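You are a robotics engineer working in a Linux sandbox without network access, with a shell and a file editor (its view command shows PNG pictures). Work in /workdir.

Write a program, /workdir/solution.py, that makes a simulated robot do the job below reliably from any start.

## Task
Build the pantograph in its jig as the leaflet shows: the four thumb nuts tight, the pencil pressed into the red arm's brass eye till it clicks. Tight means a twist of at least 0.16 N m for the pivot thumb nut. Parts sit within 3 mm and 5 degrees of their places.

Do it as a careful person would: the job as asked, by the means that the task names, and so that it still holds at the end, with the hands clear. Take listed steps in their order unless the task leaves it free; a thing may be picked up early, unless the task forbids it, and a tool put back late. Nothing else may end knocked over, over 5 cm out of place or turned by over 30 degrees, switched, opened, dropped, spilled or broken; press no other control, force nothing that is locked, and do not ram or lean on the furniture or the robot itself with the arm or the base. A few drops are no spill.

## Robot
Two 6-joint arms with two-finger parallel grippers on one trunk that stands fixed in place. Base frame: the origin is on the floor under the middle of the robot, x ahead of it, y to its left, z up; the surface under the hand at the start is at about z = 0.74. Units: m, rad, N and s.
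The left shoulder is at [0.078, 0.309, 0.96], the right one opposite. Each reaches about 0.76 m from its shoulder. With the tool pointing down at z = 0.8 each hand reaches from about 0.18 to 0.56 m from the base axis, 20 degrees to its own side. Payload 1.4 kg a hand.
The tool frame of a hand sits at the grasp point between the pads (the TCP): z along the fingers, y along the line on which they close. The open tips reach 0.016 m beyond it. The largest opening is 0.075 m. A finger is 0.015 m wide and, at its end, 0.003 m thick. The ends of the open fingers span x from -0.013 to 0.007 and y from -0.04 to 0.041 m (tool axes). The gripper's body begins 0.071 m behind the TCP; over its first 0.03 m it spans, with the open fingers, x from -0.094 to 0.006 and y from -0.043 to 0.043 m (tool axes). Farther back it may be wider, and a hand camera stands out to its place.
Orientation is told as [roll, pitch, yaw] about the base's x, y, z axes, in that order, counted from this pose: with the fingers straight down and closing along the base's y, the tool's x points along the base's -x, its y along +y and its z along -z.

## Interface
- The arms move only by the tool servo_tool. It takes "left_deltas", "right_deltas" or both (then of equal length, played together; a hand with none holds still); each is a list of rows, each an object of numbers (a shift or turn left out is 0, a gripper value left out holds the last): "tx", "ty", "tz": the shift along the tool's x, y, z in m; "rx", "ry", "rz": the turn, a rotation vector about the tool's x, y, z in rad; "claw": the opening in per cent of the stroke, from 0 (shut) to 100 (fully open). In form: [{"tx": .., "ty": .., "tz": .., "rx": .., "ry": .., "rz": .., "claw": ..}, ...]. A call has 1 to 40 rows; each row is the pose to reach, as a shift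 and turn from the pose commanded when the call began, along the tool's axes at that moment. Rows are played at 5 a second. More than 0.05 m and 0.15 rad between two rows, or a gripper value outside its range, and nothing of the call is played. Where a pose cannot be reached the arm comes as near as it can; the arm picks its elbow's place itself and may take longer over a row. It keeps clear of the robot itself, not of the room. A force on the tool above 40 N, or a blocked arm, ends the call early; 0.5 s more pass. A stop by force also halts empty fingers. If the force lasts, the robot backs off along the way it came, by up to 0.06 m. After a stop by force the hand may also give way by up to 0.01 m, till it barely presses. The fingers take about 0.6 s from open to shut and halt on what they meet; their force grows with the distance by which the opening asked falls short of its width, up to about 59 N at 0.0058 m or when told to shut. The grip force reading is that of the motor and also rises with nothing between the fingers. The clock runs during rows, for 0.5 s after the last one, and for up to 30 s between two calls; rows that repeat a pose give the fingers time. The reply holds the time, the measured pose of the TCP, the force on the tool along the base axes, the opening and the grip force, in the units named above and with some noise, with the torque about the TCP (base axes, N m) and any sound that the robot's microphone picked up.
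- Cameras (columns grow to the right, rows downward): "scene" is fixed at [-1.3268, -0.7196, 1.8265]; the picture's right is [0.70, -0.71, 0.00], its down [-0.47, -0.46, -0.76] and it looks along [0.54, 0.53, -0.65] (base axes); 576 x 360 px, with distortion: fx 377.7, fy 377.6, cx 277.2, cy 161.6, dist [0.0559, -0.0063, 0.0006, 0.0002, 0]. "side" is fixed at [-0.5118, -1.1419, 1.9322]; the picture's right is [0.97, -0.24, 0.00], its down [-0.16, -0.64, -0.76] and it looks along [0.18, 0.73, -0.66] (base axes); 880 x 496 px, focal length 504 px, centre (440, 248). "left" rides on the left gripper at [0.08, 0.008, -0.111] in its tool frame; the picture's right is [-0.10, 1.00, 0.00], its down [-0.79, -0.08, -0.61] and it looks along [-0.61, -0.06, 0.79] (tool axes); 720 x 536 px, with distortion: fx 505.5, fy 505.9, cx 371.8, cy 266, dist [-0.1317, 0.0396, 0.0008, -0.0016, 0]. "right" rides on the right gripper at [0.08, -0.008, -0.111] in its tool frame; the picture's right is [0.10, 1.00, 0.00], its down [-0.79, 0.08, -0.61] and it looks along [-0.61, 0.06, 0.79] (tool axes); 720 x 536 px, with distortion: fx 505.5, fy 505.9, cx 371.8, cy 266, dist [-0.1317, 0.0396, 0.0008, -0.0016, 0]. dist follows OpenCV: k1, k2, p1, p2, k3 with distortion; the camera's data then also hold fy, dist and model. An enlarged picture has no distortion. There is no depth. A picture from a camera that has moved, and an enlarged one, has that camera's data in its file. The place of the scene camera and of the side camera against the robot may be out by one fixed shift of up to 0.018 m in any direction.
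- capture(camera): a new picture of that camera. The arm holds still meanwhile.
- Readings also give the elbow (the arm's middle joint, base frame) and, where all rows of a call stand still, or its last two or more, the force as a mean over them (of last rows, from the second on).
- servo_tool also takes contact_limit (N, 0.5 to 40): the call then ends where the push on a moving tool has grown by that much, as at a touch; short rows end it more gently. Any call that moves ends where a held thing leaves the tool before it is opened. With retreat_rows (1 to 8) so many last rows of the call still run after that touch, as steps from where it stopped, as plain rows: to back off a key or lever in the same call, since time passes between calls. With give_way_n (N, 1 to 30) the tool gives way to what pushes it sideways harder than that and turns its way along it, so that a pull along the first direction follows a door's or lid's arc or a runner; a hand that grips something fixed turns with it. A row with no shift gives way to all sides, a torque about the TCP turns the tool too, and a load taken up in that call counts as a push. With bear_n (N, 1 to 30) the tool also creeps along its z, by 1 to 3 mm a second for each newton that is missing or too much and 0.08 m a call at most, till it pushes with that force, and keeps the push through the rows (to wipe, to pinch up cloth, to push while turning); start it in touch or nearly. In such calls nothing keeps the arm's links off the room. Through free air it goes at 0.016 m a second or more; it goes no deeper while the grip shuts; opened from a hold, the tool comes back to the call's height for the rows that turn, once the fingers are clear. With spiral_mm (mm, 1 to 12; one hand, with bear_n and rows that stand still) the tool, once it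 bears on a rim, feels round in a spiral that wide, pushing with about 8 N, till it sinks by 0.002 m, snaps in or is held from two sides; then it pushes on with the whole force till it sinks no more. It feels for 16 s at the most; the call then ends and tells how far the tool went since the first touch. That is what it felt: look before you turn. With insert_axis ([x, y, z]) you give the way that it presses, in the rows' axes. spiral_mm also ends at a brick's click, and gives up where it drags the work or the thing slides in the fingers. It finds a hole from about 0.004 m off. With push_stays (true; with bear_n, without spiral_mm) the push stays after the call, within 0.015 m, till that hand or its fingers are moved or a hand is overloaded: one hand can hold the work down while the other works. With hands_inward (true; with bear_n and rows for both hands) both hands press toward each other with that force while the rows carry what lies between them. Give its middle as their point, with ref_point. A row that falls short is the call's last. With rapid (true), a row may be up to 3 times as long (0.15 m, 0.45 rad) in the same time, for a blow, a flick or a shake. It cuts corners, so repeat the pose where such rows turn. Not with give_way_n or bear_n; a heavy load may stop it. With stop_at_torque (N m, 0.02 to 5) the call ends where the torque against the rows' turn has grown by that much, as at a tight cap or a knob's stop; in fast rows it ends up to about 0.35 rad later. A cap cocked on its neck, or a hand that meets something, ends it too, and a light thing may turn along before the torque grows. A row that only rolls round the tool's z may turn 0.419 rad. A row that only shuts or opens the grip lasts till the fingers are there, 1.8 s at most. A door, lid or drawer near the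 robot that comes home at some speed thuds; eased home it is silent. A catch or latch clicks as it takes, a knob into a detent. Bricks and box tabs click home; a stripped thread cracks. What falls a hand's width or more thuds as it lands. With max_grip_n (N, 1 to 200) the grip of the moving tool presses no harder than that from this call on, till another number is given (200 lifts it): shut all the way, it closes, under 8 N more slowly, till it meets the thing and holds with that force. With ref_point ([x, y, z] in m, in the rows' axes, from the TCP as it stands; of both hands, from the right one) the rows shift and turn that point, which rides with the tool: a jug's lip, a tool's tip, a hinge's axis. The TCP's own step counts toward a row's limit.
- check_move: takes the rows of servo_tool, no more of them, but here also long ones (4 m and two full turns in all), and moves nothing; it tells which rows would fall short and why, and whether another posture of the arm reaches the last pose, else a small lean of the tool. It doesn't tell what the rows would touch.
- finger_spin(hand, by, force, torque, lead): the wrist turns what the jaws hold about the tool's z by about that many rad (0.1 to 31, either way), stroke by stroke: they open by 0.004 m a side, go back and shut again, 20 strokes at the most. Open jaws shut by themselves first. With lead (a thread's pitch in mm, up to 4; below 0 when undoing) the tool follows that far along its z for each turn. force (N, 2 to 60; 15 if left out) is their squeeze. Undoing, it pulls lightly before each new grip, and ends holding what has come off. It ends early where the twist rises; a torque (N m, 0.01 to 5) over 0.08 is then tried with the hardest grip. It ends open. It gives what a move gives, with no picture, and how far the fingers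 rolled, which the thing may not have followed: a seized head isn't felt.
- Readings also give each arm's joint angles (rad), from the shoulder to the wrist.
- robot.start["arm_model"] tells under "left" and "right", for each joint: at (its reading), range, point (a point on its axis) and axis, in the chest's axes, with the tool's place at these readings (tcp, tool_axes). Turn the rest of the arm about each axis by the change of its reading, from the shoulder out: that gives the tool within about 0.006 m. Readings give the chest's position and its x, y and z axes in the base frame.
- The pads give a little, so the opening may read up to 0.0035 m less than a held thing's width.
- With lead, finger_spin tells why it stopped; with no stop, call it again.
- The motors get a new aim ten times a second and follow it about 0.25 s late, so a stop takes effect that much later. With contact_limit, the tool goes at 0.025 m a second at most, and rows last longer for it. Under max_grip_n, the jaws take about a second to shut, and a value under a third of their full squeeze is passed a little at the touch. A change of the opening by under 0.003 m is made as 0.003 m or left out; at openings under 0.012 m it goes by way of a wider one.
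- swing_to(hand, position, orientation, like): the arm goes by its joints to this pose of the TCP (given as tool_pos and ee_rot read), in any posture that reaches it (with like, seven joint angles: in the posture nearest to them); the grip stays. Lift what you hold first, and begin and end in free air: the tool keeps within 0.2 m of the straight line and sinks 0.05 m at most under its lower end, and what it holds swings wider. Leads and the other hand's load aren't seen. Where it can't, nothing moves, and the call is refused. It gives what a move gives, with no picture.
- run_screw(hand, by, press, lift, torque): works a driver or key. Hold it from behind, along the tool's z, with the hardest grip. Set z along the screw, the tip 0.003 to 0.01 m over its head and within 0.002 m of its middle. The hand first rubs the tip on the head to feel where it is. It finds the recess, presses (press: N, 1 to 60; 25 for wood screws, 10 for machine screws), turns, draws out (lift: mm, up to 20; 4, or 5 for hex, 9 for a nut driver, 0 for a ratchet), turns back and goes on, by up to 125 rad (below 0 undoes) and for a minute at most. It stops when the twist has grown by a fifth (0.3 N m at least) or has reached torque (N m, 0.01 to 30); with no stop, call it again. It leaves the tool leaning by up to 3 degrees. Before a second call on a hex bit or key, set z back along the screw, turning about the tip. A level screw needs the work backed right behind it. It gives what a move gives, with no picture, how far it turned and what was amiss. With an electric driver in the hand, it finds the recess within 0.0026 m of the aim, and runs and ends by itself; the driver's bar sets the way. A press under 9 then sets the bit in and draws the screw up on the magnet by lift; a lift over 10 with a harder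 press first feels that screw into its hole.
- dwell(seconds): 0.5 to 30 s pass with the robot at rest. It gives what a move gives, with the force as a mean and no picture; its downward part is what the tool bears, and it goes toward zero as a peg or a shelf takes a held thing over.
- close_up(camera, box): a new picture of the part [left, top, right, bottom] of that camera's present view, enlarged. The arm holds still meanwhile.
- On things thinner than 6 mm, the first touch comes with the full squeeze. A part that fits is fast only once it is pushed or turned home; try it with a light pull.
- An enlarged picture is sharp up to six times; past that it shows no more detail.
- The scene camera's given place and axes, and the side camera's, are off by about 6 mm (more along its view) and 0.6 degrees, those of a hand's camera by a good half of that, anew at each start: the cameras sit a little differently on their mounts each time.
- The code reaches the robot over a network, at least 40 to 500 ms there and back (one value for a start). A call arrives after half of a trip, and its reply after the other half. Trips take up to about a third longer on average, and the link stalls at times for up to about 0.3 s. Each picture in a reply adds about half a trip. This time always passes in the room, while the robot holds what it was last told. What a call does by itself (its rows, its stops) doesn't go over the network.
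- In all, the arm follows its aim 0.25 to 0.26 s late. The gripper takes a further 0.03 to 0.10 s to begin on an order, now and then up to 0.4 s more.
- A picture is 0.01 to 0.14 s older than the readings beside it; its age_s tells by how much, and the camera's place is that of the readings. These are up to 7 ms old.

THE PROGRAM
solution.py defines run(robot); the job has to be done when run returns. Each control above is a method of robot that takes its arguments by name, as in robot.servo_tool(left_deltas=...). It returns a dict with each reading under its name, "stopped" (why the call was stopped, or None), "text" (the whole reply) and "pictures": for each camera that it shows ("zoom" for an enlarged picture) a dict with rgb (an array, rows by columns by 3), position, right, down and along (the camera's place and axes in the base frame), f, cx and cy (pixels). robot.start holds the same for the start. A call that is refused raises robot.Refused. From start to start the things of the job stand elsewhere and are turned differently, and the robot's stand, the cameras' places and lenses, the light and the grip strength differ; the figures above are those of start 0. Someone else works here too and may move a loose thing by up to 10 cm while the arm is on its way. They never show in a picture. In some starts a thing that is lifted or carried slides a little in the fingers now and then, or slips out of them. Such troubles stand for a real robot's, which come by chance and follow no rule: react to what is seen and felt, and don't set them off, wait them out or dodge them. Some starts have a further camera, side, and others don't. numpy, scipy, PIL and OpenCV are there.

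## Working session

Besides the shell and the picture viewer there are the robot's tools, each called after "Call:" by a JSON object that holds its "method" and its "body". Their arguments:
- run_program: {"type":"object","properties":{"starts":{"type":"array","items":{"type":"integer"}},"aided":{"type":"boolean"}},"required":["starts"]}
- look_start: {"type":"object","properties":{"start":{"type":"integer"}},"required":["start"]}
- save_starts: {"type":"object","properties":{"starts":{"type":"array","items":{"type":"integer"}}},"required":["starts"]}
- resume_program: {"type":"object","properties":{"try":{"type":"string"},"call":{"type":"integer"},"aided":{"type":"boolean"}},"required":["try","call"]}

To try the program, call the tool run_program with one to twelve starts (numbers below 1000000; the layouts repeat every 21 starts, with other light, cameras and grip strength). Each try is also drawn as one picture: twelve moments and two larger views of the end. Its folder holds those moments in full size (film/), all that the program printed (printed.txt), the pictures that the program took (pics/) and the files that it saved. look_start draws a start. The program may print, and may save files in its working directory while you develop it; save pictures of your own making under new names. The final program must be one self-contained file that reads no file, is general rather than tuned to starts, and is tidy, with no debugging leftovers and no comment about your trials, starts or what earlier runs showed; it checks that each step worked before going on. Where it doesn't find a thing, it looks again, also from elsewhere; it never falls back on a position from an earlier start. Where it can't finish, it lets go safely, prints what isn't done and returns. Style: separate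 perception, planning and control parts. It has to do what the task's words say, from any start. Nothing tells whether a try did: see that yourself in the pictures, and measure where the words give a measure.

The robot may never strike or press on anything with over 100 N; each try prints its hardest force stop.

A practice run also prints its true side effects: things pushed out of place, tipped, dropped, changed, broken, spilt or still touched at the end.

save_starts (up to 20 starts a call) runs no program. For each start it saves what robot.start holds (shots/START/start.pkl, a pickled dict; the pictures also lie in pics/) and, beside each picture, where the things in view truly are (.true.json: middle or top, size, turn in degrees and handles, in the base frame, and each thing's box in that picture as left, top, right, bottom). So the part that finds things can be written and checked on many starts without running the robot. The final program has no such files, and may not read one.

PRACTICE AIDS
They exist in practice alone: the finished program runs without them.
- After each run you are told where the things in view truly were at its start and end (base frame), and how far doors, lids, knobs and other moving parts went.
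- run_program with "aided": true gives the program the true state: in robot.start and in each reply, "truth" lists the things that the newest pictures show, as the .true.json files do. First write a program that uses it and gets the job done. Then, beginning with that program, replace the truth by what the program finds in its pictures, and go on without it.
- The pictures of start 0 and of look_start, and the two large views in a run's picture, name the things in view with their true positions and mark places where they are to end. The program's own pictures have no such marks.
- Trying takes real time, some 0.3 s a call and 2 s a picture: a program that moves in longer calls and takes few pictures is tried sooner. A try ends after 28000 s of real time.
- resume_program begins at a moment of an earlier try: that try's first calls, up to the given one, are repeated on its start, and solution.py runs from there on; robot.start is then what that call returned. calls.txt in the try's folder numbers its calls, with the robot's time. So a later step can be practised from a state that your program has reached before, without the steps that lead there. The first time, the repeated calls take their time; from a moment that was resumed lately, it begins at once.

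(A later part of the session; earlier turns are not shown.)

```bash
cd /workdir; cat src/30_vision.py src/35_jig.py src/40_parts.py
```

```text
# ----------------------------------------------------------------------------
# Perception: pictures, and the fitting of edge models to them
# ----------------------------------------------------------------------------

Fit = namedtuple("Fit", "pose information support count")


def reported_pose(data):
    u, _, vt = np.linalg.svd(np.stack([data["right"], data["down"], data["along"]], 1))
    return pose(data["position"], u @ vt)


class Picture:
    """One picture, with its lens, its camera's pose and what hides parts of it."""

    def __init__(self, data, camera):
        self.rgb, self.pose = np.asarray(data["rgb"]), camera
        self.height, self.width = self.rgb.shape[:2]
        self.f = np.array([data["f"], data.get("fy", data["f"])])
        self.centre = np.array([data["cx"], data["cy"]]) - 0.5
        self.dist = np.array(data.get("dist", np.zeros(5)), float)
        self.smooth = cv2.GaussianBlur(self.rgb.astype(np.float32), (0, 0), 0.8)
        self.hidden = np.zeros((self.height, self.width), np.uint8)
        self.blockers = []

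    @property
    def eye(self):
        return self.pose[:3, 3]

    def project(self, points):
        p = (np.asarray(points, float) - self.eye) @ self.pose[:3, :3]
        xy = p[..., :2] / np.maximum(p[..., 2:], 1e-3)
        x, y = xy[..., 0], xy[..., 1]
        r2 = np.minimum(x * x + y * y, 1.5)
        k1, k2, p1, p2, k3 = self.dist
        gain = 1 + r2 * (k1 + r2 * (k2 + r2 * k3))
        near = r2 < 1.5
        bent = np.stack([x * gain + near * (2 * p1 * x * y + p2 * (r2 + 2 * x * x)),
                         y * gain + near * (2 * p2 * x * y + p1 * (r2 + 2 * y * y))], -1)
        return self.centre + self.f * bent

    def rays(self, pixels):
        K = np.array([[self.f[0], 0, self.centre[0]], [0, self.f[1], self.centre[1]], [0, 0, 1]])
        xy = cv2.undistortPointsIter(np.array(pixels, float).reshape(-1, 1, 2), K, self.dist,
                                     None, None, (3, 30, 1e-8)).reshape(-1, 2)
        return unit(np.c_[xy, np.ones(len(xy))]) @ self.pose[:3, :3].T

    def on_level(self, pixels, z):
        rays = self.rays(pixels)
        return self.eye + rays * ((z - self.eye[2]) / np.minimum(rays[:, 2], -1e-3))[:, None]

    def scale(self, point):
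        """Pixels per metre at a point."""
        return self.f[0] / max((point - self.eye) @ self.pose[:3, 2], 0.02)

    def shows(self, pixels, border=2):
        at = np.round(np.clip(pixels, -9, 9999)).astype(int)
        u, v = at[..., 0], at[..., 1]
        inside = (u >= border) & (v >= border) & (u < self.width - border) & (v < self.height - border)
        return inside & (self.hidden[np.clip(v, 0, self.height - 1), np.clip(u, 0, self.width - 1)] == 0)

    def sees(self, points):
        seen = self.shows(self.project(points))
        for solid in self.blockers:
            seen &= ~solid.hides(points, self.eye, -0.0003)
        return seen

    def sample(self, image, pixels):
        at = np.asarray(pixels, np.float32).reshape(len(pixels), -1, 2)
        found = cv2.remap(image, at[..., 0], at[..., 1], cv2.INTER_LINEAR, borderMode=cv2.BORDER_REPLICATE)
        return found.reshape(np.shape(pixels)[:-1] + image.shape[2:])

    def colours(self, pixels):
        return self.sample(self.smooth, pixels)

    def paint(self, mask, points, grow=0):
        """Fills the convex outline of some points in a mask."""
        ahead = (points - self.eye) @ self.pose[:3, 2] > 0.005
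        if ahead.sum() >= 3:
            outline = cv2.convexHull(np.clip(self.project(points[ahead]), -4000, 4000).astype(np.float32))
            outline = np.round(outline * 4).astype(np.int32)
            cv2.fillConvexPoly(mask, outline, 1, shift=2)
            if grow >= 1:
                cv2.polylines(mask, [outline], True, 1, int(2 * grow), shift=2)
        return mask

    def without(self, solids=(), grow=3, blockers=()):
        """A copy in which the outlines of some solids are hidden, and all that lies behind the blockers."""
        other = copy.copy(self)
        other.hidden, other.blockers = self.hidden.copy(), self.blockers + list(blockers)
        for solid in solids:
            other.paint(other.hidden, solid.corners, grow)
        return other


def seek_edges(picture, edges, T, reach):
    """Looks across each model edge for the picture's edge, up to reach pixels away."""
    edges = some(edges, picture.sees(apply(T, edges.point)))
    placed = moved(edges, T)
    at = picture.project(placed.point)
    along = unit(picture.project(placed.point + placed.tangent * 1e-4) - at)
    normal = np.c_[-along[:, 1], along[:, 0]]
    inward = picture.project(placed.point + placed.inward * 1e-4) - at
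    normal *= np.where((normal * inward).sum(1) < 0, -1, 1)[:, None]
    keep = picture.shows(at + 2 * normal) & picture.shows(at - 2 * normal)
    if not keep.any():
        return np.zeros((0, 3)), np.zeros((0, 2)), np.zeros((0, 2)), np.zeros(0)
    at, normal, along, colour = at[keep], normal[keep], along[keep], edges.colour[keep]
    steps = np.arange(-reach - 2, reach + 2.01, 0.5)
    track = at[:, None] + normal[:, None] * steps[:, None]
    values = sum(picture.colours(track + k * along[:, None]) for k in (-1, 0, 1)) / 3
    slope = np.gradient(values, 0.5, axis=1) / np.sqrt(values.mean(2, keepdims=True) + 10)
    strength = np.where(colour.any(1)[:, None], np.einsum("nsc,nc->ns", slope, colour), np.linalg.norm(slope, axis=2))
    strength *= picture.shows(track, 0)
    peak = np.zeros(strength.shape, bool)
    peak[:, 2:-2] = (strength[:, 2:-2] >= strength[:, 1:-3]) & (strength[:, 2:-2] > strength[:, 3:-1])
    merit = np.sqrt(np.maximum(strength, 0)) * peak * np.exp(-0.6 * (steps / reach) ** 2)
    best, rows = merit.argmax(1), np.arange(len(at))
    top = strength[rows, best] * peak[rows, best]
    mass = np.maximum(strength - 0.6 * top[:, None], 0) * (abs(steps - steps[best, None]) <= 1.5)
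    offset = (mass * steps).sum(1) / (mass.sum(1) + 1e-9)
    return edges.point[keep], at + normal * offset[:, None], normal, np.clip((top - 0.15) / 0.35, 0, 1)


def fit_edges(views, T, covariance, reaches, prior=None, noise=0.5, swell=0.0001):
    """Fits one pose to views: pairs of a picture and a model that maps the eye to its visible edges.

    All edges may seem to lie too far in or out together, by about swell.
    """
    prior = T if prior is None else prior
    stiffness = np.linalg.inv(covariance)
    information, support, count = np.zeros((6, 6)), 0.0, 0
    for reach in reaches:
        found = [seek_edges(picture, model(apply(inv(T), picture.eye)), T, reach) for picture, model in views]
        count = sum(len(f[0]) for f in found)
        if count < 6:
            return Fit(prior, np.zeros((6, 6)), 0.0, count)
        for tolerance in (0.6, 0.35, 0.25):
            rows, misses, weights, swellings = [], [], [], []
            for (picture, _), (points, pixels, normal, weight) in zip(views, found):
                at = picture.project(apply(T, points) + np.vstack([0 * X, T[:3, :3].T * 1e-5])[:, None])
                slope = ((at[1:] - at[0]) * normal).sum(2).T / 1e-5
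                rows.append(np.c_[slope, np.cross(points, slope)])
                misses.append(((pixels - at[0]) * normal).sum(1))
                weights.append(weight)
                swellings.append(np.linalg.norm(slope, axis=1) * swell)
            J, miss, weight, swelling = map(np.concatenate, (rows, misses, weights, swellings))
            limit = max(reach * tolerance, 0.5)
            trust = weight / (1 + (miss / limit) ** 2) ** 2 / max(noise, reach / 4) ** 2
            shared = trust * swelling
            weighted = J.T * trust - np.outer(J.T @ shared, shared) / (1 + shared @ swelling)
            information = weighted @ J
            step = np.linalg.solve(information + stiffness, weighted @ miss - stiffness @ to_twist(inv(prior) @ T))
            T = T @ from_twist(step)
        support = float(np.mean((weight > 0.3) & (abs(miss - J @ step) < max(1.0, reach / 3))))
    return Fit(T, information, support, count)


def narrowing(first, last=2):
    """Search reaches from first down to last pixels."""
    first = float(np.clip(first, last, 40))
    return [int(round(r)) for r in np.geomspace(first, last, 2 + int(np.log(first / last) / 0.45))]

WOOD = (1, 0.3, 0)


def jig_edges(taken=()):
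    parts = [line_edges(a, b, BOARD.mean(0) - (a + b) / 2, int(norm(b - a) / 0.009), WOOD, 0.02)
             for a, b in zip(BOARD, np.roll(BOARD, -1, 0))]
    parts += [outline_edges(square(SEAT[s], 0.0184), 6, DARK) for s in POST_SEATS if s not in taken]
    parts += [ring_edges(screw, 0.005, 12, DARK) for screw in SCREWS]
    parts.append(ring_edges(SEAT["pencil"], 0.0058, 14, DARK))
    if "anchor" not in taken:
        parts.append(outline_edges(square(SEAT["anchor"], 0.0325), 8, DARK))
    return join(parts)


def dark_spots(picture):
    """Pixels of small dark spots that lie in light wood."""
    red = picture.smooth[..., 0]
    around = cv2.morphologyEx(red, cv2.MORPH_CLOSE, np.ones((45, 45), np.uint8))
    count, labels, stats, centres = cv2.connectedComponentsWithStats((red < 0.76 * around).astype(np.uint8))
    spots = []
    for (_, _, w, h, area), centre in zip(stats[1:], centres[1:]):
        place = picture.on_level(centre, TABLE + JIG_THICKNESS)[0]
        size = area / picture.scale(place) ** 2
        if not 1.5e-5 < size < 1.5e-3 or max(w, h) > 3.5 * min(w, h):
            continue
        a = np.arange(16) * np.pi / 8
        ring = picture.colours(centre + (0.8 * np.array([w, h]) + 3) * np.c_[np.cos(a), np.sin(a)])
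        wood = (ring[:, 0] > 1.15 * ring[:, 2]) & (ring[:, 1] > 0.68 * ring[:, 0]) & (ring[:, 0] > ring[:, 1])
        if wood.mean() > 0.55:
            spots.append(centre)
    return np.array(spots).reshape(-1, 2)


def detect_jig(picture):
    """Finds the jig without a guess: its pose as this picture's camera pose has it, or None."""
    spots = dark_spots(picture)
    if len(spots) < 3:
        return None
    marks = np.vstack([list(SEAT.values()), SCREWS])
    seen = picture.on_level(spots, TABLE + JIG_THICKNESS) @ [1, 1j, 0]
    known = marks @ [1, 1j, 0]
    guesses = {}
    for i, j in itertools.combinations(range(len(seen)), 2):
        for k, m in itertools.permutations(range(len(known)), 2):
            turn = (seen[j] - seen[i]) / (known[m] - known[k])
            if abs(abs(turn) - 1) > 0.22 or abs(np.angle(turn)) > 0.9:
                continue
            gaps = abs(seen[:, None] - (seen[i] + (known - known[k]) * turn))
            pairs = tuple((int(s), n) for n, s in enumerate(gaps.argmin(0)) if gaps[s, n] < 0.018)
            if len(pairs) >= 3:
                origin = seen[i] - known[k] * turn
                guesses[pairs] = pose((origin.real, origin.imag, TABLE + JIG_THICKNESS), rz(np.angle(turn)))
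    edges, best = jig_edges(), None
    for pairs in sorted(guesses, key=len, reverse=True)[:10]:
        T, (s, n) = guesses[pairs], np.array(pairs).T
        for _ in range(4):
            at = picture.project(apply(T, marks[n]))
            J = np.stack([(picture.project(apply(T @ from_twist(d * 1e-5), marks[n])) - at).ravel() / 1e-5
                          for d in np.eye(6)], 1)
            miss = spots[s] - at
            trust = np.repeat(1 / (9 + 0.2 * (miss ** 2).sum(1)), 2)
            stiffness = np.linalg.inv(spread(0.04, 0.06))
            T = T @ from_twist(np.linalg.solve(J.T @ (J * trust[:, None]) + stiffness, J.T @ (trust * miss.ravel())
                                               - stiffness @ to_twist(inv(guesses[pairs]) @ T)))
        fit = fit_edges([(picture, lambda eye: edges)], T, spread(0.03, 0.08), (12, 8, 5, 3, 2))
        if fit.support > 0.6 and fit.count > 60 and (best is None or fit.support > best.support):
            best = fit
        if best and best.support > 0.85:
            break
    return best


# ----------------------------------------------------------------------------
# Perception: finding loose things by their colours and outlines
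# ----------------------------------------------------------------------------

# Limits on the logarithms of a pixel's light, red, blue (each over green) and cyan (blue over red),
# all against the table's. A material may have several sets of limits.
MATERIALS = {
    "black": ({"light": (-9, -0.25), "red": (0.09, 0.38), "blue": (-0.05, 0.4)},
              {"light": (-9, -0.62), "red": (0.01, 0.54), "blue": (-0.22, 0.4), "cyan": (-9, 0.08)}),
    "white": ({"light": (-0.4, 9), "red": (0.1, 0.37), "blue": (-0.04, 0.4)},),
    "steel": ({"light": (-0.6, 9), "red": (0.08, 0.38), "blue": (-0.05, 0.4)},),
    "teal": ({"light": (-9, 0.3), "cyan": (0.075, 0.7), "red": (-0.7, 0.05), "blue": (-0.06, 0.28)},),
    "blue": ({"red": (-0.9, 0.12), "blue": (0.28, 9)},),
    "red": ({"red": (0.6, 9), "blue": (-0.09, 0.4)},),
    "yellow": ({"light": (0, 9), "red": (0.08, 0.5), "blue": (-9, -0.24)},),
    "gold": ({"red": (0.1, 1.0), "blue": (-9, -0.45)}, {"red": (0.08, 0.42), "blue": (-9, -0.27)}),
    "brown": ({"light": (-9, 0.2), "red": (0.47, 0.85), "blue": (-0.55, -0.08)},),
    "wood": ({"light": (-0.4, 9), "red": (0.15, 0.52), "blue": (-0.27, -0.04)},),
    "table": ({"light": (-0.7, 9), "red": (-0.08, 0.09), "blue": (-0.14, 0.14), "cyan": (-0.2, 0.1)},),
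}
USUAL_TABLE = np.array([115, 148, 125])
Finding = namedtuple("Finding", "kind pose score")
Match = namedtuple("Match", "gain cover pose")


def table_colour(picture):
    colours = picture.smooth[::4, ::4][picture.hidden[::4, ::4] == 0]
    red, green, blue = colours.T
    table = colours[(green > 1.1 * red) & (green > 1.02 * blue) & (blue > 0.85 * red) & (green > 50)]
    return np.median(table, 0) if len(table) > 600 else None


class Materials(dict):
    """For each material, how well each pixel fits it: from 0 to 1, and 0 where hidden."""

    def __init__(self, picture, table):
        red, green, blue = np.log((picture.smooth + 4) / (table + 4)).astype(np.float32).transpose(2, 0, 1)
        glare = np.clip((picture.smooth[..., 1] - 215) / 40, 0, 1)
        self.channels = {"light": green, "red": red - green, "blue": (blue - green) * (1 + 0.7 * glare), "cyan": blue - red}
        self.visible = (picture.hidden == 0).astype(np.float32)

    def __missing__(self, stuff):
        fits = [np.minimum.reduce([np.minimum(self.channels[name] - low, high - self.channels[name])
                                   / (0.25 if name == "light" else 0.06) for name, (low, high) in limits.items()])
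                for limits in MATERIALS[stuff]]
        self[stuff] = np.clip(0.5 + np.maximum.reduce(fits), 0, 1) * self.visible
        return self[stuff]


def window(image, low, high):
    """A part of an image, with zeros beyond its border."""
    return cv2.warpAffine(image, np.array([[1.0, 0, -low[0]], [0, 1, -low[1]]]), tuple(map(int, high - low)),
                          flags=cv2.INTER_NEAREST)


def match_outline(picture, materials, shape, T, reach=0):
    """How well a shape covers its materials, at the best shift within reach pixels, and its pose there."""
    pieces = [(piece.stuff, piece.solid.at(T)) for piece in shape.pieces if piece.solid]
    middle = pieces[0][1].middle
    rim = int(np.clip(0.004 * picture.scale(middle), 3, 14))
    at = np.clip(picture.project(apply(T, shape.corners)), -300, 1000)
    low, high = at.min(0).astype(int) - rim - 1, at.max(0).astype(int) + rim + 2
    labels = np.zeros((high - low)[::-1], np.uint8)
    stuffs = list(dict.fromkeys(stuff for stuff, _ in pieces))
    for stuff, solid in sorted(pieces, key=lambda piece: -norm(piece[1].middle - picture.eye)):
        outline = cv2.convexHull(((picture.project(solid.corners) - low) * 4).round().astype(np.int32))
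        cv2.fillConvexPoly(labels, outline, 1 + stuffs.index(stuff), shift=2)
    gain = 0
    ground = np.maximum(*(window(materials[stuff], low - reach, high + reach) for stuff in ("table", "wood")))
    for label, stuff in enumerate(stuffs, 1):
        inside = (labels == label).astype(np.float32)
        around = cv2.dilate(inside, np.ones((2 * rim + 1, 2 * rim + 1), np.uint8)) * (labels == 0)
        image = window(materials[stuff], low - reach, high + reach)
        gain += (cv2.matchTemplate(image, inside - 0.4 * around, cv2.TM_CCORR)
                 - 0.5 * cv2.matchTemplate(ground * (1 - image), inside, cv2.TM_CCORR))
    _, best, _, place = cv2.minMaxLoc(gain)
    point = picture.on_level(picture.project(middle) + place - reach, middle[2])[0]
    return Match(best, best / (1 + np.count_nonzero(labels)), shifted(T, point - middle))


def surrounded(picture, materials, centre, radius, stuff):
    """The share of a material on a visible circle of pixels."""
    pixels = centre + radius * ring_edges(0, 1, 48).point[:, :2]
    shown = picture.shows(pixels)
    return picture.sample(materials[stuff], pixels)[shown].sum() / max(shown.sum(), 20)


@functools.cache
def resting_poses(kind):
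    """The ways in which a thing may rest on a floor at z = 0, with its main piece over the origin."""
    steps = np.arange(24) * np.pi / 12
    turns = [rz(a) for a in steps[:{"thumb nut": 1, "pencil": 0, "post holder": 12}.get(kind, 6)]]
    tilts = {"pivot post": (1.57, 1.05), "tracer post": (1.57, 1.05), "anchor block": (1.57,), "pencil": (1.75, 1.35)}
    turns += [rz(a) @ ry(tilt) for a in steps for tilt in tilts.get(kind, ())]
    shape = SHAPES[kind]
    return [pose(-R @ shape.solids[0].middle * (1, 1, 0) - Z * (shape.corners @ R[2]).min(), R) for R in turns]


def in_own_axes(T, shift, turn, about):
    """The covariance of T's twist, from deviations in the base's axes at one of its points."""
    carry = adjoint(inv(T) @ pose(apply(T, about)))
    return carry @ spread(shift, turn) @ carry.T


def refine(picture, shape, T, reach, rise=0.0004, tilt=0.03):
    covariance = in_own_axes(T, (0.01, 0.01, rise), (tilt, tilt, 0.2), shape.solids[0].middle)
    return fit_edges([(picture, shape.edges)], T, covariance, narrowing(reach))


def blobs(mask):
    mask = cv2.morphologyEx(mask.astype(np.uint8), cv2.MORPH_OPEN, np.ones((3, 3), np.uint8))
    count, labels, stats, centres = cv2.connectedComponentsWithStats(mask)
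    return [(labels == k, stats[k], centres[k]) for k in np.argsort(-stats[:, 4])[:40] if k and stats[k, 4] > 40]


def rate(picture, materials, kind, fit):
    """How much a fitted pose explains, and how far it can be believed."""
    shape = SHAPES[kind]
    shown = picture.shows(picture.project(apply(fit.pose, shape.corners))).mean()
    rare = 0.3 < fit.pose[2, 2] < 0.9 or (kind == "anchor block" and fit.pose[2, 2] < 0.9)
    match = match_outline(picture, materials, shape, fit.pose, 1)
    return (match.gain * (0.5 + fit.support) * (0.85 if rare else 1),
            Finding(kind, fit.pose, min(0.6 * match.cover + 0.4 * fit.support * shown, 0.25 + fit.support)))


def best_pose(picture, materials, kind, pixel, floor, reach):
    """Tries all ways of resting for a thing whose main piece shows near a pixel."""
    shape, matches = SHAPES[kind], []
    for rest in resting_poses(kind):
        point = picture.on_level(pixel, floor + apply(rest, shape.solids[0].middle)[2])[0]
        matches.append(match_outline(picture, materials, shape, shifted(rest, (*point[:2], floor)), reach))
    matches.sort(key=lambda match: -match.gain)
    if matches[0].cover < 0.3:
        return None
    tried = matches[:2]
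    for tilted in (lambda T: T[2, 2] > 0.9, lambda T: abs(T[2, 2]) < 0.3):
        tried += [m for m in matches[2:] if tilted(m.pose) and m.gain > 0.75 * matches[0].gain][:1]
    scale = picture.scale(matches[0].pose[:3, 3])
    fits = [refine(picture, shape, m.pose, max(3, 0.0025 * scale), tilt=0.02 if m.pose[2, 2] > 0.9 else 0.08) for m in tried]
    return max((rate(picture, materials, kind, fit) for fit in fits), key=lambda rated: rated[0])[1]


def find_compact(picture, materials, kind, floor_at, known=()):
    """Finds things of a kind that is about as long as wide. floor_at maps a pixel to the floor under it."""
    shape, found = SHAPES[kind], []
    main = shape.solids[0]
    explained = np.zeros_like(picture.hidden)
    for solid in known:
        picture.paint(explained, solid.corners, 2)
    for _ in range(3):
        before = len(found)
        for _, (_, _, width, height, area), centre in blobs((materials[shape.pieces[0].stuff] > 0.5) & (explained == 0)):
            floor, ground = floor_at(centre)
            size = picture.scale(picture.on_level(centre, floor)[0]) * main.radius
            if not 0.4 < area / size ** 2 < 9 or max(width, height) > 8 * size:
                continue
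            ground = "brown" if kind == "pencil in stand" else ground
            if ground is None or surrounded(picture, materials, centre, max(width, height) / 2 + 0.3 * size, ground) < 0.2:
                continue
            reach = int(max(0.5 * size, max(width, height) / 2 - 0.5 * size))
            finding = best_pose(picture, materials, kind, centre, floor, reach)
            if finding and finding.score > 0.6:
                found.append(finding)
                picture.paint(explained, apply(finding.pose, shape.corners), 3)
        if len(found) == before:
            break
    return found


def find_bars(picture, materials, kind, top):
    """Finds the arms of a kind whose top faces lie about at a given height."""
    shape, found = SHAPES[kind], []
    stuff, half = materials[shape.pieces[0].stuff], shape.pieces[0].half[0]
    for mask, _, _ in blobs(stuff > 0.5)[:4]:
        points = picture.on_level(np.argwhere(mask)[::7, ::-1], top - 0.001)
        middle = np.median(points, 0)
        for _ in range(3):
            _, sizes, axes = np.linalg.svd(points - points.mean(0), full_matrices=False)
            aside = abs((points - middle) @ axes[1])
            points, middle = points[aside <= max(0.013, np.median(aside))], points.mean(0)
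        length, width = sizes[:2] / np.sqrt(len(points))
        if length < 0.014 or not 0.003 < width < 0.009:
            continue
        axis = -axes[0] * np.sign(axes[0, 0])
        along = np.arange(-0.35, 0.35, 0.002)
        pixels = picture.project(middle + axis * along[:, None, None] + axes[1] * np.array([-0.0055, 0.0055])[:, None])
        profile = (2 * picture.sample(stuff, pixels).max(1) - 1) * picture.shows(pixels).all(1)
        apart = abs(along - along[:, None])
        score = (np.where(apart < half, 1, -1.0 * (apart < half + 0.02)) * profile).sum(1)
        best = score.argmax()
        if (score > score[best] - 1.5).sum() > 8 or score[best] < 22:
            continue
        T = pose((middle + axis * along[best]) * (1, 1, 0) + Z * (top - ARM_THICKNESS), rz(heading(axis)))
        fit = refine(picture, shape, T, 0.003 * picture.scale(middle), tilt=0.01)
        if fit.support > 0.7:
            T = fit.pose
            if kind == "pencil arm":
                ends = apply(T, [[(side * PITCH, y, ARM_THICKNESS) for y in (-0.006, 0.006)] for side in (1, -1)])
                red = (2 * picture.sample(stuff, picture.project(ends)).mean(1) - 1) * picture.shows(picture.project(ends)).all(1)
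                T = T @ pose(R=rz(np.pi * (red[0] > red[1] + 0.5)))
            found.append(Finding(kind, T, fit.support * min(1.0, 0.5 + score[best] * 0.0006 / half)))
    return found


def find_things(picture, materials, floor_at, kinds, ignored=()):
    """Finds things of some kinds. Large ones come first, as their colours also fit smaller ones."""
    found = []
    for kind in BARS + ("post holder", "pencil in stand", "anchor block", "tracer post", "pivot post", "thumb nut", "pencil"):
        if kind in kinds or kind == "anchor arm":
            known = [solid for finding in found for solid in SHAPES[finding.kind].at(finding.pose)
                     if finding.kind != "post holder"] + list(ignored)
            found += (find_bars(picture, materials, kind, REST_TOP + ARM_THICKNESS) if kind in BARS
                      else find_compact(picture, materials, kind, floor_at, known))
    return found
```

```bash
cd /workdir; cat src/45_calibration.py src/50_scene.py src/60_terrain.py src/62_grasps.py
```

```text
# ----------------------------------------------------------------------------
# Perception: where a hand truly is. A Kalman filter learns from the pictures how each
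# arm differs from its readings.
# ----------------------------------------------------------------------------

PLAY = np.array([3.7, 1, 1, 1, 2, 1.4]) / 1000
WORK_POINT = np.array([0.42, 0, 0.8])


class Calibration:
    """Joint offsets, flex under weight, gear play, base and camera poses, and a local remainder."""
    OFFSET, FLEX, SLACK, BASE, CAMERA, LOCAL = (slice(6 * k, 6 * k + 6) for k in range(6))
    LOCAL_SPREAD = spread(0.0015, 0.0025)

    def __init__(self, chain, mount):
        self.chain, self.mount = chain, mount
        self.x = np.zeros(36)
        self.x[self.FLEX] = np.array([0, 0.6, 0.3, 3, 3, 0]) / 1000
        self.x[self.SLACK] = np.array([3.7, 0.9, 0, 0, 2, 1.4]) / 1000
        self.P = np.diag(np.r_[15, 25, 25, 55, 40, 55, 0.1, 0.6, 1.5, 4, 4, 0.1, 0.8, 0.5, 0.5, 0.7, 0.7, 0.5,
                               40, 40, 8, 7, 7, 50, 3, 3, 3, 6, 6, 6, np.zeros(6)] ** 2) / 1e6
        self.P[self.LOCAL, self.LOCAL] = self.LOCAL_SPREAD
        self.last = self.last_fix = None

    def base(self, x):
        return pose(WORK_POINT) @ from_twist(x[self.BASE]) @ pose(-WORK_POINT)

    def tool(self, q, slack, x=None, weight=None):
        x = self.x if x is None else x
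        weight = self.chain.weight(q) if weight is None else weight
        T = self.base(x) @ self.chain.tool(q + x[self.OFFSET] + x[self.FLEX] * weight + x[self.SLACK] * slack)
        return pose(T[:3, 3] + x[self.LOCAL][:3], rot(x[self.LOCAL][3:]) @ T[:3, :3])

    def camera(self, q, slack, x=None, weight=None):
        x = self.x if x is None else x
        return self.tool(q, slack, x, weight) @ self.mount @ from_twist(x[self.CAMERA])

    def motors(self, T):
        """The readings at which the tool stands at T, with the gear play centred; T may hold many poses."""
        x, T = self.x, np.array(T)
        T[..., :3, 3] -= x[self.LOCAL][:3]
        T[..., :3, :3] = rot(-x[self.LOCAL][3:]) @ T[..., :3, :3]
        q = self.chain.joints(inv(self.base(x)) @ T) - x[self.OFFSET]
        if q.ndim > 1:
            return q - x[self.FLEX] * (0, 10, 5.5, 0.4, 0, 0)
        return q - x[self.FLEX] * self.chain.weight(q - x[self.FLEX] * self.chain.weight(q))

    def drift(self, q):
        """Forgets the local remainder by as much as the hand has moved."""
        T = self.chain.tool(q)
        step = to_twist(inv(T if self.last is None else self.last) @ T)
        keep = np.exp(-0.03 - (norm(step[:3]) + 0.15 * norm(step[3:])) / 0.4)
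        self.last = T
        scale = np.ones(36)
        scale[self.LOCAL] = keep
        self.x, self.P = self.x * scale, self.P * np.outer(scale, scale)
        self.P[self.LOCAL, self.LOCAL] += (1 - keep ** 2) * self.LOCAL_SPREAD

    def sensitivity(self, q, slack, body):
        """How a body's apparent pose, in its own axes, changes with each parameter."""
        weight = self.chain.weight(q)
        seen = inv(self.camera(q, slack, self.x, weight)) @ body
        columns = [inv(body) @ self.camera(q, slack, self.x + 1e-6 * d, weight) @ seen for d in np.eye(36)]
        return -1e6 * np.array([(T[0, 3], T[1, 3], T[2, 3], T[2, 1], T[0, 2], T[1, 0]) for T in columns]).T

    def doubt(self, H):
        return H @ self.P @ H.T

    def learn(self, H, covariance, miss, information):
        """Takes in a fit that was made with the prior covariance and ended miss away from the prior."""
        stiffness = np.linalg.inv(covariance)
        gain = self.P @ H.T @ stiffness
        self.x = self.x + gain @ miss
        self.P = self.P - gain @ (covariance - np.linalg.inv(stiffness + information)) @ gain.T
        self.P = (self.P + self.P.T) / 2

    def observe(self, H, miss, noise):
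        gain = self.P @ H.T @ np.linalg.inv(self.doubt(H) + noise)
        self.x, self.P = self.x + gain @ miss, self.P - gain @ H @ self.P
        self.P = (self.P + self.P.T) / 2

# ----------------------------------------------------------------------------
# Perception: the scene as it is known, kept up to date from the hand cameras
# ----------------------------------------------------------------------------

class Thing:
    def __init__(self, kind, T, score=1.0):
        self.kind, self.pose, self.score = kind, T, score
        self.seat = None

    @property
    def shape(self):
        return SHAPES[self.kind]

    @property
    def solids(self):
        return self.shape.at(self.pose)

    @property
    def middle(self):
        return self.solids[0].middle

    def matches(self, finding):
        apart = apply(inv(self.pose), apply(finding.pose, self.shape.solids[0].middle)) - self.shape.solids[0].middle
        return finding.kind == self.kind and norm(apart * ((0.1, 1, 1) if self.kind in BARS else 1)) < 0.016


def pixel_doubt(picture, T, covariance, points):
    """How far, in pixels, the visible points of a body may lie from where they are expected."""
    at = picture.project(apply(T, points))
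    J = np.stack([picture.project(apply(T @ from_twist(d * 1e-5), points)) - at for d in np.eye(6)], -1) / 1e-5
    variance = np.einsum("nak,kl,nal->n", J, covariance, J)[picture.shows(at)]
    return float(np.sqrt(np.percentile(variance, 80))) if len(variance) else 0.0


class Scene:
    GRID = np.stack(np.meshgrid(np.arange(-0.348, 0.65, 0.004), np.arange(-0.748, 0.95, 0.004), -JIG_THICKNESS,
                                indexing="ij"), -1)[:, :, 0]

    def __init__(self):
        self.jig = None
        self.things = []
        self.table_colours = {}
        self.seen_table, self.seen_white = np.zeros((2, *self.GRID.shape[:2]), bool)

    def loose(self, *kinds):
        return sorted((thing for thing in self.things if thing.kind in kinds and thing.seat is None),
                      key=lambda thing: -thing.score)

    def seated(self, seat):
        return next((thing for thing in self.things if thing.seat == seat), None)

    def on_board(self, point):
        place = apply(inv(self.jig), point)[:2]
        return bool((BOARD[0, :2] < place).all() and (place < BOARD[2, :2]).all())

    def fixtures(self):
        """The jig, its prop, and the rails under the arms that lie on their rest."""
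        solids = SHAPES["board"].at(self.jig @ pose(BOARD.mean(0))) + SHAPES["prop"].at(self.jig @ PROP)
        for thing in self.loose(*BARS):
            if not self.on_board(thing.middle):
                solids += [SHAPES["rail"].solids[0].at(thing.pose @ pose(X * x)) for x in (-0.045, 0.045)]
        return solids

    def paper(self):
        """The cells of the table that the leaflet covers."""
        covered = self.seen_white & ~self.seen_table & (self.GRID[..., 0] > BOARD[2, 0] + 0.02)
        covered = cv2.morphologyEx(covered.astype(np.uint8), cv2.MORPH_CLOSE, np.ones((15, 15), np.uint8))
        return cv2.morphologyEx(covered * ~self.seen_table, cv2.MORPH_OPEN, np.ones((13, 13), np.uint8)) > 0

    def view(self, arm, data):
        """A picture from where the camera truly is, with the gripper masked."""
        arm.calibration.drift(arm.q)
        picture, tool = Picture(data, arm.calibration.camera(arm.q, arm.slack)), arm.pose
        if arm.held:
            arm.held.pose = tool @ arm.hold
        return picture.without([solid.at(tool) for solid in fingers(arm.opening) + [RAIL]], picture.f[0] / 100)

    def materials(self, arm, picture):
        colour = table_colour(picture) if picture.dist.any() or arm.name not in self.table_colours else None
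        if colour is not None:
            self.table_colours[arm.name] = colour
        return Materials(picture, self.table_colours.get(arm.name, USUAL_TABLE))

    def locate_hand(self, arm, picture):
        """Corrects the arm's calibration, and the picture's pose, by the jig's edges."""
        calibration, found = arm.calibration, None
        edges = jig_edges([thing.seat for thing in self.things])
        if self.jig is None:
            found = detect_jig(picture)
            if found is None:
                return False
            self.jig = pose([*found.pose[:2, 3], TABLE + JIG_THICKNESS], rz(heading(found.pose[:, 0])))
        H = calibration.sensitivity(arm.q, arm.slack, self.jig)
        covariance = calibration.doubt(H) + spread(0.0001, 0.0003)
        reach, guess = 2.5 * pixel_doubt(picture, self.jig, covariance, edges.point), self.jig
        if found or calibration.last_fix is None or reach > picture.f[0] / 12:
            found = found or detect_jig(picture)
            if found is None:
                return False
            reach, guess = 4, found.pose
        hiding = [solid for thing in self.things for solid in thing.solids] + SHAPES["prop"].at(self.jig @ PROP)
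        fit = fit_edges([(picture.without(hiding, picture.f[0] / 120), lambda eye: edges)], guess, covariance,
                        narrowing(max(reach, picture.f[0] / 80)), self.jig)
        if fit.support < 0.6 or fit.count < 25:
            return False
        calibration.learn(H, covariance, to_twist(inv(self.jig) @ fit.pose), fit.information)
        calibration.last_fix = fit
        picture.pose = self.jig @ inv(fit.pose) @ picture.pose
        return True

    def floor_at(self, picture, pixel):
        """The height and the material of what a small thing at a pixel would stand on."""
        point = picture.on_level(pixel, self.jig[2, 3] + 0.012)[0]
        place = apply(inv(self.jig), point)[:2]
        if self.on_board(point):
            return self.jig[2, 3], "wood"
        return TABLE, "table" if (WORK_AREA[0] < place).all() and (place < WORK_AREA[1]).all() else None

    def search(self, arm, picture, kinds):
        """Adds the things of some kinds that a picture shows, and drops those that have gone."""
        materials = self.materials(arm, picture)
        built = [solid for thing in self.things if thing.seat or thing is arm.held for solid in thing.solids]
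        found = find_things(picture, materials, lambda pixel: self.floor_at(picture, pixel), kinds,
                            built + SHAPES["prop"].at(self.jig @ PROP))
        for thing in self.loose(*kinds):
            if thing is not arm.held and not any(map(thing.matches, found)) and self.has_gone(thing, picture, materials):
                self.things.remove(thing)
        for finding in found:
            distance = norm(finding.pose[:3, 3] - picture.eye)
            score = finding.score - 0.3 * distance
            if distance > 0.5:
                continue
            known = next((thing for thing in self.things if thing.matches(finding)), None)
            if known is None:
                self.things.append(Thing(finding.kind, finding.pose, score))
            elif known.seat is None and known is not arm.held and score > known.score - 0.03:
                known.pose, known.score = finding.pose, score
        pixels = picture.project(apply(self.jig, self.GRID))
        shown = picture.shows(pixels)
        self.seen_table |= shown & (picture.sample(materials["table"], pixels) > 0.9)
        self.seen_white |= shown & (picture.sample(materials["white"], pixels) > 0.6)

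    def has_gone(self, thing, picture, materials):
        others = [solid for other in self.things if other is not thing for solid in other.solids]
        if picture.without(blockers=others).sees(apply(thing.pose, thing.shape.skin)).mean() < 0.8:
            return False
        reach = int(0.005 * picture.scale(thing.middle))
        return match_outline(picture, materials, thing.shape, thing.pose, reach).cover < 0.3

    def measure(self, arm, picture, thing, T, rise=0.003, tilt=0.04, reach=0.002):
        """Fits a thing near T, as this camera sees it."""
        others = [solid for other in self.things if other is not thing for solid in other.solids]
        return refine(picture.without(blockers=others), thing.shape, T, reach * picture.scale(T[:3, 3]), rise, tilt)


def tool_picture(arm, data):
    """A picture in the tool's frame."""
    calibration = arm.calibration
    return Picture(data, calibration.mount @ from_twist(calibration.x[Calibration.CAMERA])).without([RAIL])


def locate_fingers(arm, pictures):
    """Corrects the camera's mount by the fingers' edges in pairs of a picture and the opening."""
    views = [(tool_picture(arm, data), lambda eye, edges=finger_edges(opening): edges) for data, opening in pictures]
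    H = np.zeros((6, 36))
    H[:, Calibration.CAMERA] = -adjoint(views[0][0].pose)
    covariance = arm.calibration.doubt(H) + spread(0.0001, 0.0003)
    fit = fit_edges(views, np.eye(4), covariance, (24, 16, 12, 8, 5, 3, 2, 2), noise=0.8)
    if fit.support > 0.6:
        arm.calibration.learn(H, covariance, to_twist(fit.pose), fit.information)
    return fit.support > 0.6


def locate_held(arm, pictures, shift=0.0015, turn=0.05):
    """Fits the held thing's pose in the tool's frame. It can slide and swing between the pads, and a round one can roll."""
    shape, hold, grasp = arm.held.shape, arm.hold, arm.grasp
    views = [(tool_picture(arm, data).without(blockers=fingers(grasp.width + 0.0008)), shape.edges) for data in pictures]
    covariance = in_own_axes(hold, (shift, 0.0004, shift), (0.008, turn, 0.008), grasp.point)
    covariance[5, 5] += (0.12 * grasp.round) ** 2
    reach = (2 * shift + 0.02 * turn) * max(picture.scale(hold[:3, 3]) for picture, _ in views)
    return fit_edges(views, hold, covariance, narrowing(reach))

# ----------------------------------------------------------------------------
# Planning: the room that the hand has over the table
# ----------------------------------------------------------------------------

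MARGINS = (0.001, 0.003, 0.006, 0.012, 0.02)


FINGER_SKINS = [skin(solid, spacing) for solid, spacing in zip(FINGER_SOLIDS[1], (0.004, 0.009))]
BODY_SKIN = np.vstack([skin(PALM, 0.013), skin(WRIST, 0.025), skin(CAMERA_BODY, 0.009)])


def hand_points(opening):
    """Points on the fingertips, and on the rest of the hand."""
    tips, roots = (np.vstack([(points + Y * opening / 2) * (1, side, 1) for side in (-1, 1)]) for points in FINGER_SKINS)
    return tips, np.vstack([roots, BODY_SKIN])


class Terrain:
    """The height of all that stands on the table, also widened by each of the margins."""
    CELL = 0.002
    ORIGIN = np.array([-0.35, -0.75])
    SIZE = (500, 850)

    def __init__(self, scene, without=None):
        self.to_jig = inv(scene.jig)
        self.height = np.full(self.SIZE, TABLE, np.float32)
        self.height[:, int((WORK_AREA[1, 1] - self.ORIGIN[1]) / self.CELL):] = TABLE + CLUTTER_HEIGHT
        paper = cv2.resize(scene.paper().astype(np.uint8), self.SIZE[::-1], interpolation=cv2.INTER_NEAREST)
        self.height = np.maximum(self.height, TABLE + np.minimum(cv2.distanceTransform(paper, cv2.DIST_L2, 3) * 0.006, 0.3))
        for solid in scene.fixtures() + [s for thing in scene.things if thing is not without for s in thing.solids]:
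            outline = cv2.convexHull((self.cells(solid.corners)[:, ::-1] * 8).round().astype(np.int32))
            mask = cv2.fillConvexPoly(np.zeros(self.SIZE, np.uint8), outline, 1, shift=3) > 0
            self.height[mask] = np.maximum(self.height[mask], solid.corners[:, 2].max())
        self.widened = np.stack([cv2.dilate(self.height, cv2.getStructuringElement(
            cv2.MORPH_ELLIPSE, (2 * int(margin / self.CELL) + 1,) * 2)).ravel() for margin in MARGINS], 1)

    def cells(self, points):
        return (points @ self.to_jig[:2, :3].T + self.to_jig[:2, 3] - self.ORIGIN) / self.CELL

    def over(self, points):
        """How high points are over the terrain, for each margin."""
        cells = np.clip(self.cells(points) + 0.5, 0, np.subtract(self.SIZE, 1)).astype(int)
        return points[..., 2:] - self.widened[cells[..., 0] * self.SIZE[1] + cells[..., 1]]

    def crowding(self, tools, opening):
        """The cost of the hand's nearness to things at many poses; infinite where it would touch."""
        tips, body = hand_points(opening)
        costs = []
        for batch in np.array_split(tools, len(tools) // 200 + 1):
            tip_room, body_room = (self.over(np.einsum("nab,pb->npa", batch[:, :3, :3], points) + batch[:, None, :3, 3]).min(1)
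                                   for points in (tips, body))
            costs.append((tip_room[:, :4] < (0.0005, 0.001, 0.0015, 0.002)) @ (1e6, 1.5, 0.6, 0.2)
                         + (body_room[:, 1:] < (0.002, 0.005, 0.008, 0.012)) @ (1e6, 2.0, 0.6, 0.2))
        costs = np.concatenate(costs)
        return np.where(costs < 1e5, costs, np.inf)

# ----------------------------------------------------------------------------
# Planning: how each part may be held
# ----------------------------------------------------------------------------

Grasp = namedtuple("Grasp", "tool point width round cost")
TIP_OUTLINE = np.array([(7.3, 12.8), (-7, 15), (-31, -16), (7.5, -16)]) / 1000
LEANS = np.radians([-42, -32, -20, -10, 0, 10, 20, 28, 35, 41, 46, 50, 54, 58, 62, 65])


def pad_point(lean, depth):
    """The middle of a leaning pad, at a given height over its lowest corner."""
    height = TIP_OUTLINE @ (np.sin(lean), np.cos(lean))
    height = height.max() - height - depth
    ends = [a + (b - a) * p / (p - q) for a, b, p, q in zip(TIP_OUTLINE, np.roll(TIP_OUTLINE, 1, 0), height, np.roll(height, 1))
            if p * q < 0]
    tip = TIP_OUTLINE[:2].mean(0)
    x, z = np.mean([tip + (end - tip) * min(1, 0.02 / norm(end - tip)) for end in ends], 0)
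    return np.array([x, 0, z])


def grasps_at(point, width, depth, is_round, yaws=(0,), cost=0.0, lying=0):
    """Grasps at a point of a part, for all leans. lying is 1 or -1 for the two ways along a part on its side."""
    point = np.array(point, float)
    found = []
    for yaw, lean in itertools.product(yaws, LEANS):
        R = tool_turn(yaw, lean + lying * np.pi / 2)
        found.append(Grasp(pose(point - R @ pad_point(lean, depth), R), point, width, is_round, cost))
    return found


@functools.cache
def grasps_of(kind):
    quarter = np.arange(6) * np.pi / 12
    if kind in POSTS:
        return (grasps_at(Z * 0.045, 0.006, 0.009, True, quarter, 0.3) + grasps_at(Z * 0.026, 0.018, 0.005, False)
                + sum((grasps_at(Z * 0.046, 0.006, 0.006, True, cost=0.5, lying=way)
                       + grasps_at(Z * 0.019, 0.018, 0.005, False, lying=way) for way in (-1, 1)), []))
    if kind == "anchor block":
        return (grasps_at(Z * 0.04, 0.006, 0.007, True, quarter, 0.5) + grasps_at(Z * 0.026, 0.032, 0.005, False)
                + sum((grasps_at(Z * 0.039, 0.006, 0.006, True, cost=0.5, lying=way) for way in (-1, 1)), []))
    if kind == "thumb nut":
        return grasps_at(Z * 0.009, 0.026, 0.006, True)
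    if kind in BARS:
        offsets = (-0.025, 0, 0.025) if kind == "link arm" else (-0.07, -0.028, 0.028, 0.07)
        return sum((grasps_at((x, 0, z), 0.018, depth, False, (0, np.pi), cost + 12 * abs(x))
                    for x in offsets for z, depth, cost in ((0.003, 0.006, 0), (0.004, 0.003, 1.5))), [])
    return (grasps_at(Z * 0.067, 0.008, 0.008, True)
            + sum((grasps_at(Z * 0.066, 0.008, 0.004, True, cost=0.5, lying=way)
                   + grasps_at(Z * 0.047, 0.016, 0.005, True, lying=way) for way in (-1, 1)), []))


@functools.cache
def symmetries_of(kind):
    """The turns about its own axis that leave a part as it is."""
    count = 1 if kind in BARS else 4 if kind in POSTS + ("anchor block",) else 24
    return np.array([pose(R=rz(2 * np.pi * k / count)) for k in range(count)])


def nearest_alike(kind, T, other):
    """Of the poses in which a part looks as at T, the nearest to another."""
    alike = T @ symmetries_of(kind)
    return alike[np.einsum("nab,ab->n", alike[:, :3, :3], other[:3, :3]).argmax()]
```

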